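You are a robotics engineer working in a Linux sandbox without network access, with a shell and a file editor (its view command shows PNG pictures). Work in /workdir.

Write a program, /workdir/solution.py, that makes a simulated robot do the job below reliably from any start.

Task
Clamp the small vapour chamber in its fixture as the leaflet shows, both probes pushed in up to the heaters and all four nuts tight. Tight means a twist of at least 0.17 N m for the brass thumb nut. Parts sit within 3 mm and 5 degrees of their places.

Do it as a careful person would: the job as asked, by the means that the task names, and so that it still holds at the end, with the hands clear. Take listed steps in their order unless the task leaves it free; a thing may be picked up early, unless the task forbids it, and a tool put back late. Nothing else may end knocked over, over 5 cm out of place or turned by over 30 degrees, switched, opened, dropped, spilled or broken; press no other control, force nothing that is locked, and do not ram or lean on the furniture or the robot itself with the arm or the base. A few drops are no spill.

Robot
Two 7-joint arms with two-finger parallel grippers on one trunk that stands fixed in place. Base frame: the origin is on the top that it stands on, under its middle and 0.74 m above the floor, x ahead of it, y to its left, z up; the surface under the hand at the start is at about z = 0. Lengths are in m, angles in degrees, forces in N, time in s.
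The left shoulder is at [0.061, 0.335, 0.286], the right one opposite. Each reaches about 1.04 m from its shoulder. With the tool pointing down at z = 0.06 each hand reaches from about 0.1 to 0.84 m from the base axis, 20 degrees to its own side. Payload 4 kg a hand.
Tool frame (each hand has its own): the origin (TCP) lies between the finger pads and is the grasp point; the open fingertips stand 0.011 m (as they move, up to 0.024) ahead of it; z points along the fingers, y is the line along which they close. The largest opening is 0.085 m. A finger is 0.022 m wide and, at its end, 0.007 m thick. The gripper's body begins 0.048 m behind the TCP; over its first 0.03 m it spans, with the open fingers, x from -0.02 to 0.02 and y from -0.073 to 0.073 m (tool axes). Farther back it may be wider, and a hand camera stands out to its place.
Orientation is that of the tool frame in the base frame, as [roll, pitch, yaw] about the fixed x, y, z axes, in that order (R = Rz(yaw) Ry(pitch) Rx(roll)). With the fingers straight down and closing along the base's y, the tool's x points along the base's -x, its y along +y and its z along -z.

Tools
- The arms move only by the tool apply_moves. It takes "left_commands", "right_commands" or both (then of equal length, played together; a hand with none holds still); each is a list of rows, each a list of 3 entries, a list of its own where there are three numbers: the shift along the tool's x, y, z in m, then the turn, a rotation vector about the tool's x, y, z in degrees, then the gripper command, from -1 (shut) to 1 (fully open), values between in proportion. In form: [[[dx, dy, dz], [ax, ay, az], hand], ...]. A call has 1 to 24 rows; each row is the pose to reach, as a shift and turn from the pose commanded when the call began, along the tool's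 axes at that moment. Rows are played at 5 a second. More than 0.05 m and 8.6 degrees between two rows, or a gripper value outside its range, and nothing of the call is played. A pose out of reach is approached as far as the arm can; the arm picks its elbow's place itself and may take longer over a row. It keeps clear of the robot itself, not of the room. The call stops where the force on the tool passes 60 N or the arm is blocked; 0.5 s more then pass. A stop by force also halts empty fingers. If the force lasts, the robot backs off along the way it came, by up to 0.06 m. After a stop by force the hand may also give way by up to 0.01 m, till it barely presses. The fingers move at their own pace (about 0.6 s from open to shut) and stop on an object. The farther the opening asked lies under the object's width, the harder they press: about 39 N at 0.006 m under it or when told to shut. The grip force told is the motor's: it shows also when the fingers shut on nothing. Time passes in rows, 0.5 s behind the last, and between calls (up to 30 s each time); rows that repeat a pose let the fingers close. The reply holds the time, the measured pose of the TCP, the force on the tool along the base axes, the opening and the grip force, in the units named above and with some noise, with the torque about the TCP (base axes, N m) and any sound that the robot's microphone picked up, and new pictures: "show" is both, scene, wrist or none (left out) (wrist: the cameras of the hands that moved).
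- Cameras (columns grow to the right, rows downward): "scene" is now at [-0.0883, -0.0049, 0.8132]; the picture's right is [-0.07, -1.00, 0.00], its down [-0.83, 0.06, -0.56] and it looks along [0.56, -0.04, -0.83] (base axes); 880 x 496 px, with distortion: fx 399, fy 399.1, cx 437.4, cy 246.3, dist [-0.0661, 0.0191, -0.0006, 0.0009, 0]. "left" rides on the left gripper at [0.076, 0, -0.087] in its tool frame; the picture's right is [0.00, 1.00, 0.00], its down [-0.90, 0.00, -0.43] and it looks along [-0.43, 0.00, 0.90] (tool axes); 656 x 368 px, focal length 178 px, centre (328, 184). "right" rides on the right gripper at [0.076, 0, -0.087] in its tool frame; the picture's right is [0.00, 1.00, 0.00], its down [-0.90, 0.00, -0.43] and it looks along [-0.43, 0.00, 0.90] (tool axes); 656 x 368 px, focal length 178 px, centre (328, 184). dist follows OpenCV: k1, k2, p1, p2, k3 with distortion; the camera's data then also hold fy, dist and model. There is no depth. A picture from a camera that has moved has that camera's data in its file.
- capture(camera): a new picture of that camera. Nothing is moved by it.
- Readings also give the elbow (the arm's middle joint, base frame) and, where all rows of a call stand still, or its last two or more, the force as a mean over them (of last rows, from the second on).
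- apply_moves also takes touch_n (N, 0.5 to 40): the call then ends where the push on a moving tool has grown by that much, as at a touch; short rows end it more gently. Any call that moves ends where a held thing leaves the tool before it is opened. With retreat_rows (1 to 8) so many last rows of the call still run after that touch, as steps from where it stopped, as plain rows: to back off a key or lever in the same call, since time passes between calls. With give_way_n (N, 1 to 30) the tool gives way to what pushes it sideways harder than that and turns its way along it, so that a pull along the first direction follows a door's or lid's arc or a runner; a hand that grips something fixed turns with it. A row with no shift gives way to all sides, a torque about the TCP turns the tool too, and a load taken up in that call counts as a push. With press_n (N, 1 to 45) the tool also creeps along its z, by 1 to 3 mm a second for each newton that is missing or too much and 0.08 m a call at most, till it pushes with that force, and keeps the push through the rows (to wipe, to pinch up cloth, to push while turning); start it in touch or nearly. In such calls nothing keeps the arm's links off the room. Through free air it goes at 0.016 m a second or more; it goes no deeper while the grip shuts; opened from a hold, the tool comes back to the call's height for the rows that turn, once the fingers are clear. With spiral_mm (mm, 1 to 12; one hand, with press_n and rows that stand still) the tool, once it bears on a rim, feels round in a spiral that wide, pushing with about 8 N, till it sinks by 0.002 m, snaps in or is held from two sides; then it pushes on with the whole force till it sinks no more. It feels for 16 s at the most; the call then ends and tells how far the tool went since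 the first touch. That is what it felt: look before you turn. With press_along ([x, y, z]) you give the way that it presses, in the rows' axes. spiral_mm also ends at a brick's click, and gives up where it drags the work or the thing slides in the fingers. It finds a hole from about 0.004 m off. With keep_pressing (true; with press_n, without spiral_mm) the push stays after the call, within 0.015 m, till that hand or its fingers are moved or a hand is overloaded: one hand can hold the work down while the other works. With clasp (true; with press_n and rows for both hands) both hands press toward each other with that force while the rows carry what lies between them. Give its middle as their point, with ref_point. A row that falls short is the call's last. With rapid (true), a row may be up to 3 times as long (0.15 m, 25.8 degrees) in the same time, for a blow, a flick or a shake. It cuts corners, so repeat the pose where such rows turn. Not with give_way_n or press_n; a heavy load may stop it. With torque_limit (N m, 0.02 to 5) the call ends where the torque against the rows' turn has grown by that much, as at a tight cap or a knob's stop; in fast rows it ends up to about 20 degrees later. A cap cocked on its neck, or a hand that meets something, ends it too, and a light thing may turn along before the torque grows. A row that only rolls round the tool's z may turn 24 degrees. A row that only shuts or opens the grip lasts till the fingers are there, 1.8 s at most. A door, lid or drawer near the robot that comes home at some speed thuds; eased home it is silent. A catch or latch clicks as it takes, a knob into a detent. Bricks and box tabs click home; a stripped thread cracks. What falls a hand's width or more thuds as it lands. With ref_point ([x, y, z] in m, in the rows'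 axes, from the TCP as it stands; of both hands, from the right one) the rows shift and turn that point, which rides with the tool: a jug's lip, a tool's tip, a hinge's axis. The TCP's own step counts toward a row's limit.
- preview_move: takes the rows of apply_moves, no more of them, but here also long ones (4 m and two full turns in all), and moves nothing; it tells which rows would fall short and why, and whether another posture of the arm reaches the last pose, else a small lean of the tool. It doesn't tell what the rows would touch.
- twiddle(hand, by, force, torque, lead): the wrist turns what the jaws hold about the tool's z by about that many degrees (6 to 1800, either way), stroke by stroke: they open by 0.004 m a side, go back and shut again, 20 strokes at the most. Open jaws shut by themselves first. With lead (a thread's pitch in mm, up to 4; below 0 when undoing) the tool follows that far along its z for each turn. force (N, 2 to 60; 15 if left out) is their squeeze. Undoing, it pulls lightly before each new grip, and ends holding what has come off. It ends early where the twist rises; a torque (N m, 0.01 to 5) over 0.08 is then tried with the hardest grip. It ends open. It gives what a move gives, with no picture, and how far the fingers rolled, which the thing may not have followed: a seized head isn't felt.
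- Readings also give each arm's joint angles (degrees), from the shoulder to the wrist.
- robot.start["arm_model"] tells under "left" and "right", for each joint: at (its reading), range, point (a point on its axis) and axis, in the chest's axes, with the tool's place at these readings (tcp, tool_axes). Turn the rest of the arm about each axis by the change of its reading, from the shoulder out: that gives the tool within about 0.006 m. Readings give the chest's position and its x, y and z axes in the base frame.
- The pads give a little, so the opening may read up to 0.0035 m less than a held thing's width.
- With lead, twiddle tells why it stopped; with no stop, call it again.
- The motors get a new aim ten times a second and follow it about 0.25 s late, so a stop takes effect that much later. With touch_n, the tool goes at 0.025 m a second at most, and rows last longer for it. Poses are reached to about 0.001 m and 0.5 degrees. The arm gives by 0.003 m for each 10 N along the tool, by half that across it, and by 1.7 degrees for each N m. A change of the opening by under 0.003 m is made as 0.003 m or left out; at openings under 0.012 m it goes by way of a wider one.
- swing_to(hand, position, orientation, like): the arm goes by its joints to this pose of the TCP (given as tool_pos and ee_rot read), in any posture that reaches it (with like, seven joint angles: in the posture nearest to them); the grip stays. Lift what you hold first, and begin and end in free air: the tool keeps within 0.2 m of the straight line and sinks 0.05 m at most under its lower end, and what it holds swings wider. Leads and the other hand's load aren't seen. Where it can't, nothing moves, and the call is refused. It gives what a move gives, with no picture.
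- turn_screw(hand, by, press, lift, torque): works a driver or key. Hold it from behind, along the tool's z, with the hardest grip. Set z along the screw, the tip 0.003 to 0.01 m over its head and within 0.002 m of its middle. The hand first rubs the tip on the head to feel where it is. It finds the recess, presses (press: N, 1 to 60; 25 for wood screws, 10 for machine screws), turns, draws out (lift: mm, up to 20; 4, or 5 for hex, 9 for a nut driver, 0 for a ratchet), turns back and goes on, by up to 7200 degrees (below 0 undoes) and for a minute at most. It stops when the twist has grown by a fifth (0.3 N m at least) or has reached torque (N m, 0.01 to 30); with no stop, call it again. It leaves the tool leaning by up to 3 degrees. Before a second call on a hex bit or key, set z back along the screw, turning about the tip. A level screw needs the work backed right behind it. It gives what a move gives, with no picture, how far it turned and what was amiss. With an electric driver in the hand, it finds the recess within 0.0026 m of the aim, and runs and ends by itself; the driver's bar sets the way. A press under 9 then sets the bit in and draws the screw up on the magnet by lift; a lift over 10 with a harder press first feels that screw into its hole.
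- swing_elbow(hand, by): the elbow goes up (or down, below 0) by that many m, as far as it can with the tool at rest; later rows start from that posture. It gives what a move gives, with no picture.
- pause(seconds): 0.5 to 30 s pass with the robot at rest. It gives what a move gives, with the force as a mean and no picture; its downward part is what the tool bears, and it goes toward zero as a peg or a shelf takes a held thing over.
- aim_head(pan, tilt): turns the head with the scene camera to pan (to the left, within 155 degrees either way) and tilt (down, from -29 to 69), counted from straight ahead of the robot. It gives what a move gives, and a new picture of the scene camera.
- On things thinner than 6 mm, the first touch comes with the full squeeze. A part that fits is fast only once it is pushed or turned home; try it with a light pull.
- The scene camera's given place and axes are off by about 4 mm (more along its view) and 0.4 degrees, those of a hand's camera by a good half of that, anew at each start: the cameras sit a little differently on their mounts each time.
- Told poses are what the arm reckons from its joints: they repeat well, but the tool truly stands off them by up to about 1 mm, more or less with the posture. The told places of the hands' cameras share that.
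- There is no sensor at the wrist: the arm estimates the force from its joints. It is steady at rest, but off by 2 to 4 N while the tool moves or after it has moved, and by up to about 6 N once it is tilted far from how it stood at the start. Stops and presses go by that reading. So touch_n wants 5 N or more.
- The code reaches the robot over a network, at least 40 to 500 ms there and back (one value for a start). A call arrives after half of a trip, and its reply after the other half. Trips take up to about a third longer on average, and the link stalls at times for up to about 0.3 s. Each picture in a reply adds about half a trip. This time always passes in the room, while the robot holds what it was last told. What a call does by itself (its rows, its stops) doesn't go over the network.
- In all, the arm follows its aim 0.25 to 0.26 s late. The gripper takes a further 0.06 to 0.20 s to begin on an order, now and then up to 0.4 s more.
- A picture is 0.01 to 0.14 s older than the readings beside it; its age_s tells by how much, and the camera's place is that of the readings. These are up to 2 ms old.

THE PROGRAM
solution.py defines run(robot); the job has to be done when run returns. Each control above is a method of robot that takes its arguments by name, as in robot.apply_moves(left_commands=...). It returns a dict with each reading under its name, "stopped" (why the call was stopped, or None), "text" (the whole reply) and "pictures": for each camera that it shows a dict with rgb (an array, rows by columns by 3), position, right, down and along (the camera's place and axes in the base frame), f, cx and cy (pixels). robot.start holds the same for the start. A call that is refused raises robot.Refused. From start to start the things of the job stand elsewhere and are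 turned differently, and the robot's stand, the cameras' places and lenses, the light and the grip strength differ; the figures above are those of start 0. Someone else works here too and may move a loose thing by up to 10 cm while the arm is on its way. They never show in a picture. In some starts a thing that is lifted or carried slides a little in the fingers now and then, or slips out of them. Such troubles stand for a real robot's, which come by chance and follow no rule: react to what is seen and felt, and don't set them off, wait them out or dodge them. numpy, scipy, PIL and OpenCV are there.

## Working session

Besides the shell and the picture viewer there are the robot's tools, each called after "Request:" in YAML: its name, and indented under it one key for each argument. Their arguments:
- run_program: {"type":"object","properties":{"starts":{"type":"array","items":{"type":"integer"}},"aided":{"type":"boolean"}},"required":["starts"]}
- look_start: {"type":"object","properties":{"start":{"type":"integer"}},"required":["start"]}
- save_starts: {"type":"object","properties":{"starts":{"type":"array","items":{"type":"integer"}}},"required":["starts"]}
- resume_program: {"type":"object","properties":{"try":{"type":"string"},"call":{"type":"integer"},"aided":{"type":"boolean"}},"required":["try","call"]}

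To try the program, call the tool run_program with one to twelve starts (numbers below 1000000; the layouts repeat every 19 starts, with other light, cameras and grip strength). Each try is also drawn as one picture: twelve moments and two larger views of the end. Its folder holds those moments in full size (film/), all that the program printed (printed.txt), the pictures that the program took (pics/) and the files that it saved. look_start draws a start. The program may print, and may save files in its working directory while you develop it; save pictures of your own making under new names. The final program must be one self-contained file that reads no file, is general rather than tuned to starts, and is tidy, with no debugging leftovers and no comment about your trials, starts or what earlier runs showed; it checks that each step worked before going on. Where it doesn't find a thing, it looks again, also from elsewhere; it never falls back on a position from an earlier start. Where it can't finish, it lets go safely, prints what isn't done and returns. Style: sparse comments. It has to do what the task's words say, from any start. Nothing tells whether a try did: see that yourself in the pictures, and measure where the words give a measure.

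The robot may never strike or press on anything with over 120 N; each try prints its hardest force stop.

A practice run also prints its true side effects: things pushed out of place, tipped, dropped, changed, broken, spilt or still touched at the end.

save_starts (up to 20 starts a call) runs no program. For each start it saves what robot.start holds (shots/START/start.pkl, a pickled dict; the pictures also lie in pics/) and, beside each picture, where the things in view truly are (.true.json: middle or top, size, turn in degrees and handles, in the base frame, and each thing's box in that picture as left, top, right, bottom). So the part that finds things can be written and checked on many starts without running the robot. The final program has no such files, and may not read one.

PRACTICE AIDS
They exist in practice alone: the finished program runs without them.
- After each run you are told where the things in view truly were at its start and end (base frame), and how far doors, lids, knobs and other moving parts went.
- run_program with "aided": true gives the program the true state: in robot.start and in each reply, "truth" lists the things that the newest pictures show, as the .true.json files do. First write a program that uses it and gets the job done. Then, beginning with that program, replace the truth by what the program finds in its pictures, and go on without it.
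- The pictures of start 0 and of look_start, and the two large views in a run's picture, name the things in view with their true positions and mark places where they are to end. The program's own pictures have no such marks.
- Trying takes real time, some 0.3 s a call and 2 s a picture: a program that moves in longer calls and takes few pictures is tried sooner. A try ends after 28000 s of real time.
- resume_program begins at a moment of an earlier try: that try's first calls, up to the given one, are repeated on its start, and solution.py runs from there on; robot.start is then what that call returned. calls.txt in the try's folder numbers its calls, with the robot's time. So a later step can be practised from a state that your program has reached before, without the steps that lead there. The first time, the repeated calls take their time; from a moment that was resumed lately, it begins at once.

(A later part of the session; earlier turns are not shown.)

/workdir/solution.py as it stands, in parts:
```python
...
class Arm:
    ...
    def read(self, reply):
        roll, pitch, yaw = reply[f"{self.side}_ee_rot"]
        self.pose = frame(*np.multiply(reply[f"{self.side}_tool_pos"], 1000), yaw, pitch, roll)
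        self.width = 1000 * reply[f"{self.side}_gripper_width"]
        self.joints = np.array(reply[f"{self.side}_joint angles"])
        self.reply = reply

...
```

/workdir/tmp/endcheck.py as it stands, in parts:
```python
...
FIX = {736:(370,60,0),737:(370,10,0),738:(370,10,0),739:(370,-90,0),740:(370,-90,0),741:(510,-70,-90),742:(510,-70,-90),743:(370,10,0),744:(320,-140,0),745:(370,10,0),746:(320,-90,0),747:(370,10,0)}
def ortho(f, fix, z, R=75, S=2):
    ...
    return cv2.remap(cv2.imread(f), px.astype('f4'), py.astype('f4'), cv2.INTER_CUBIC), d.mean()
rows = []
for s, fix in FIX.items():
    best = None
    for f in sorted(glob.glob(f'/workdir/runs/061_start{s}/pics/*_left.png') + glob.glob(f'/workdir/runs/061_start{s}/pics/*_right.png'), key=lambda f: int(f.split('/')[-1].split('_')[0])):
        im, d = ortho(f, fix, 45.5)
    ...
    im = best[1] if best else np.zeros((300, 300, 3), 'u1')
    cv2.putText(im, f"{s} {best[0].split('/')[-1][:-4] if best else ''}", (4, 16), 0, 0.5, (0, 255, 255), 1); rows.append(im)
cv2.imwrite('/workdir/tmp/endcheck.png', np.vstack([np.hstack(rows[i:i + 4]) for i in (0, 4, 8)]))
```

View /workdir/tmp/endcheck.png

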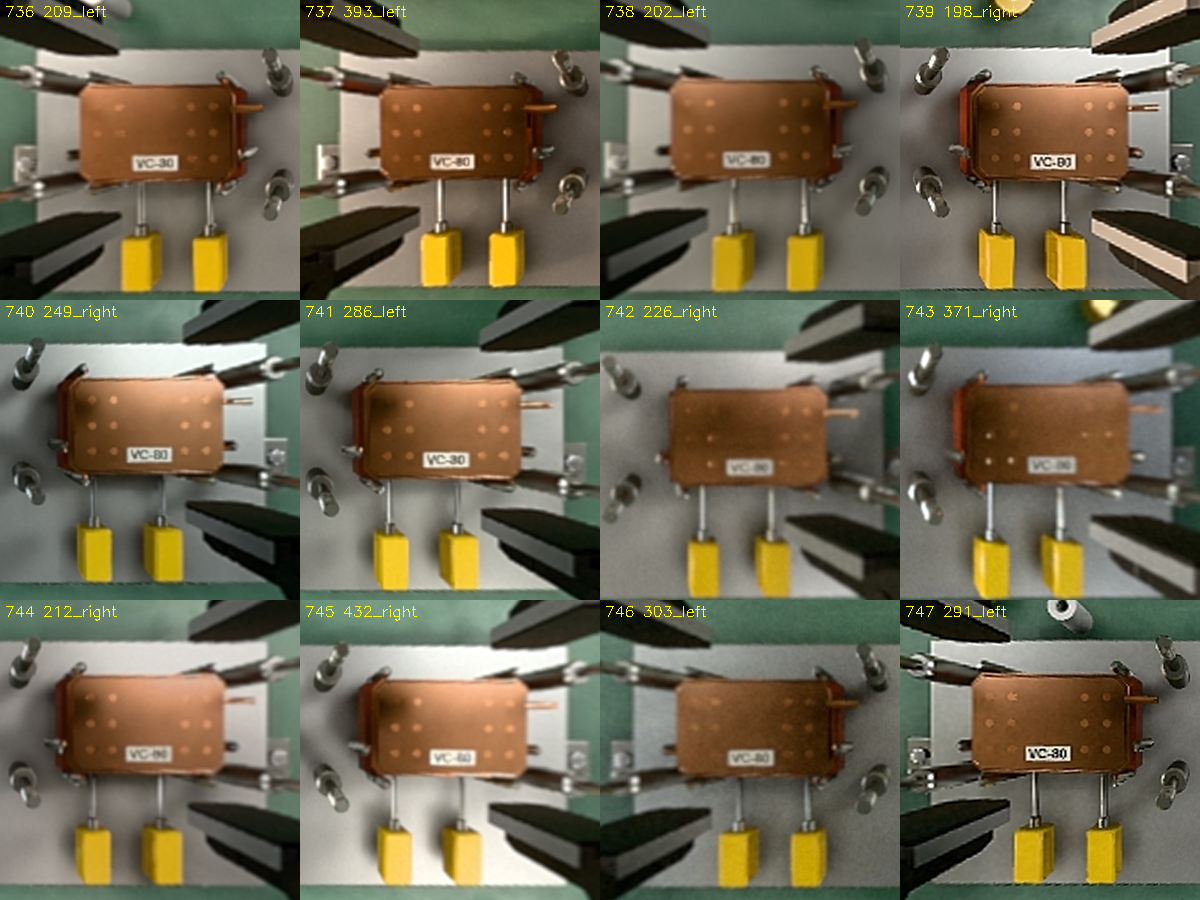

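```bash
cd /workdir; cat > tmp/endcheck2.py <<'EOF'
exec(open('/workdir/tmp/endcheck.py').read().split('rows = []')[0])
LAST = {736:209,737:393,738:202,739:198,740:249,741:286,742:226,743:371,744:212,745:432,746:303,747:291}
rows = []
for s, fix in FIX.items():
    best = None
    for f in sorted(glob.glob(f'/workdir/runs/061_start{s}/pics/*_left.png') + glob.glob(f'/workdir/runs/061_start{s}/pics/*_right.png'), key=lambda f: int(f.split('/')[-1].split('_')[0])):
        if int(f.split('/')[-1].split('_')[0]) >= LAST[s]: break
        im, d = ortho(f, fix, 35)
        if im is None or d > 260: continue
        c = im[90:170, 70:230].astype(float) + 1
        red = ((c[..., 2] > 2.3 * c[..., 1]) & (c[..., 2] > 40)).mean()
        if red > 0.3: best = f, im
    im = best[1] if best else np.zeros((300, 300, 3), 'u1')
    cv2.putText(im, f"{s} {best[0].split('/')[-1][:-4] if best else ''}", (4, 16), 0, 0.5, (0, 255, 255), 1); rows.append(im)
cv2.imwrite('/workdir/tmp/endcheck2.png', np.vstack([np.hstack(rows[i:i + 4]) for i in (0, 4, 8)]))
EOF
python3 tmp/endcheck2.py; md5sum solution.py runs/061_start736/solution.py
```

```text
9e9f57491b65b3af272d86fc2619dde8  solution.py
9e9f57491b65b3af272d86fc2619dde8  runs/061_start736/solution.py
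```

View /workdir/tmp/endcheck2.png

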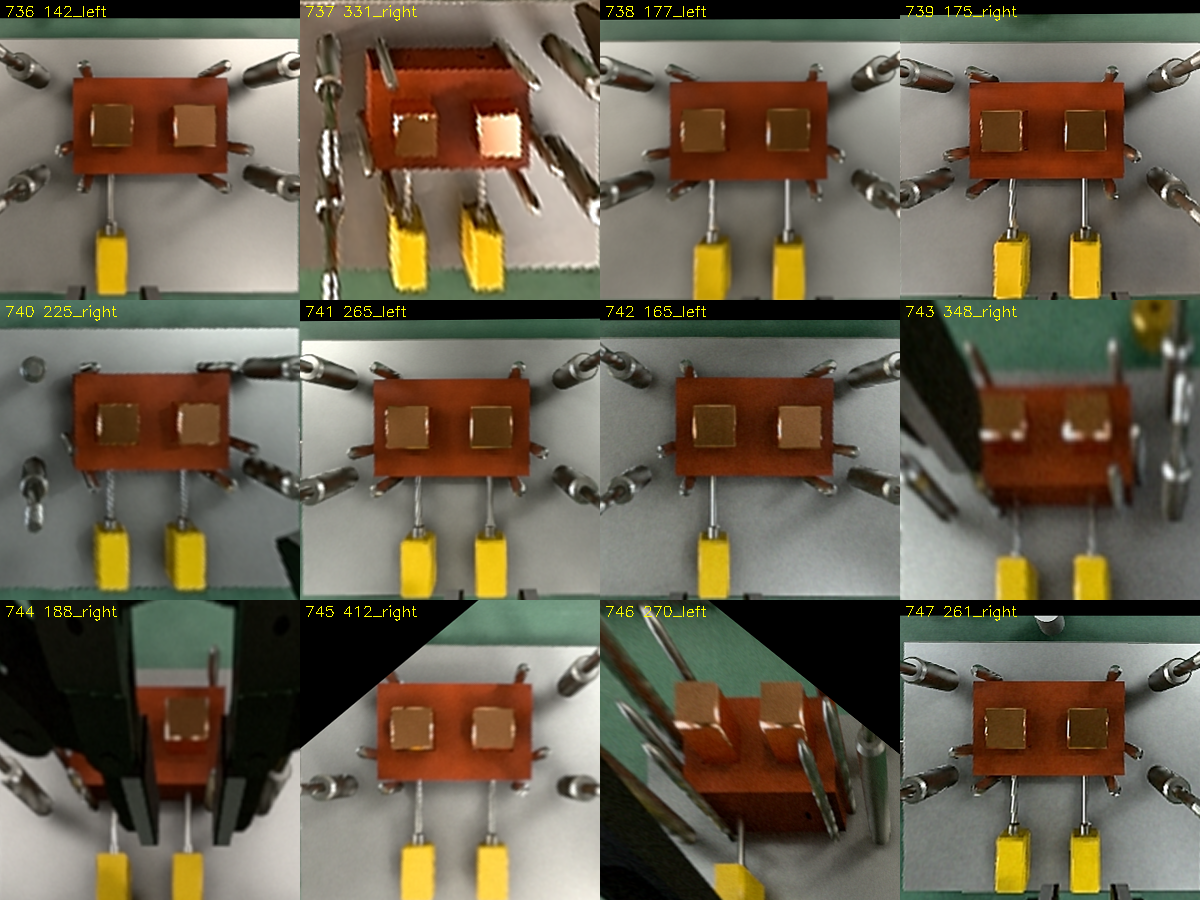

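```bash
cd /workdir; cat > tmp/endcheck3.py <<'EOF'
exec(open('/workdir/tmp/endcheck.py').read().split('rows = []')[0])
ims = []
for f in sorted(glob.glob('/workdir/runs/061_start744/pics/*_left.png') + glob.glob('/workdir/runs/061_start744/pics/*_right.png'), key=lambda f: int(f.split('/')[-1].split('_')[0])):
    if not 100 < int(f.split('/')[-1].split('_')[0]) < 188: continue
    im, d = ortho(f, FIX[744], 35)
    if im is None or d > 260: continue
    cv2.putText(im, f.split('/')[-1][:-4], (4, 16), 0, 0.5, (0, 255, 255), 1); ims.append(im)
cv2.imwrite('/workdir/tmp/endcheck3.png', np.hstack(ims[-4:]))
EOF
python3 tmp/endcheck3.py; cat runs/061_start7*/printed.txt | sort | uniq -c; grep -n "#" solution.py | cut -c1-140
```

```text
      1 The probe 1 is not found in its seat.
     12 The stack is built and clamped.
      1 Trying again: no sleeve can be taken.
      1 Trying again: the cradle does not go in.
      1 Trying again: the fingers closed to 0 mm on the heater.
      4 Trying again: the fingers closed to 0 mm on the sleeve.
      1 Trying again: the fingers closed to 5 mm on the sleeve.
      1 Trying again: the fingers closed to 6 mm on the sleeve.
      7 Trying again: the part has slipped out of the fingers.
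      1 Trying again: the probe 2 does not go in.
18:# ---------------------------------------------------------------- geometry
122:# ---------------------------------------------------------------- models
197:# Each part has its origin in the middle of its body, x along it and z up.
198:# A heater is a copper cube on a white base, a nut a knurled head on a hub.
222:# The rolls at which a part can rest on a level surface.
264:# The fixture has its origin on the bench amid the studs, x toward its back.
278:# The chamber's rest is bolted down to the left of the fixture.
284:# The bench ends this far to either side of the fixture, and other things may stand next to it and behind it.
288:# The leaflet has its origin in the middle of its foot, x toward its back.
295:# ---------------------------------------------------------------- pictures
481:# ---------------------------------------------------------------- finding things
758:# ---------------------------------------------------------------- parts that have fallen
760:# What known things look like; a shiny one may show any colour.
787:        # Its side takes on the green of the mat, on the grey plate only its brightness tells, and wide sheens are not it.
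937:# ---------------------------------------------------------------- arms
1167:# ---------------------------------------------------------------- planning
1169:# How a part is held to be fitted: the hand's yaw on it, where the fingertips go, and the width between them.
1371:# ---------------------------------------------------------------- the bench
1569:# ---------------------------------------------------------------- the job
1596:    # ------------------------------------------------------------ getting about
1646:    # ------------------------------------------------------------ looking
1785:    # ------------------------------------------------------------ planning
1872:    # ------------------------------------------------------------ handling
```

View /workdir/tmp/endcheck3.png

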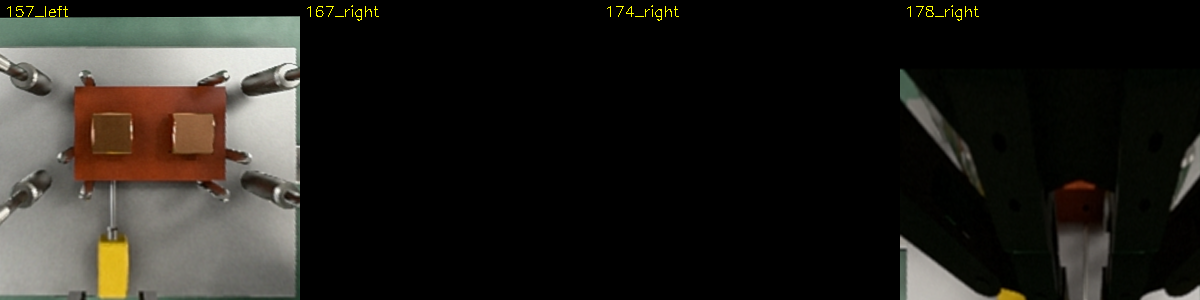

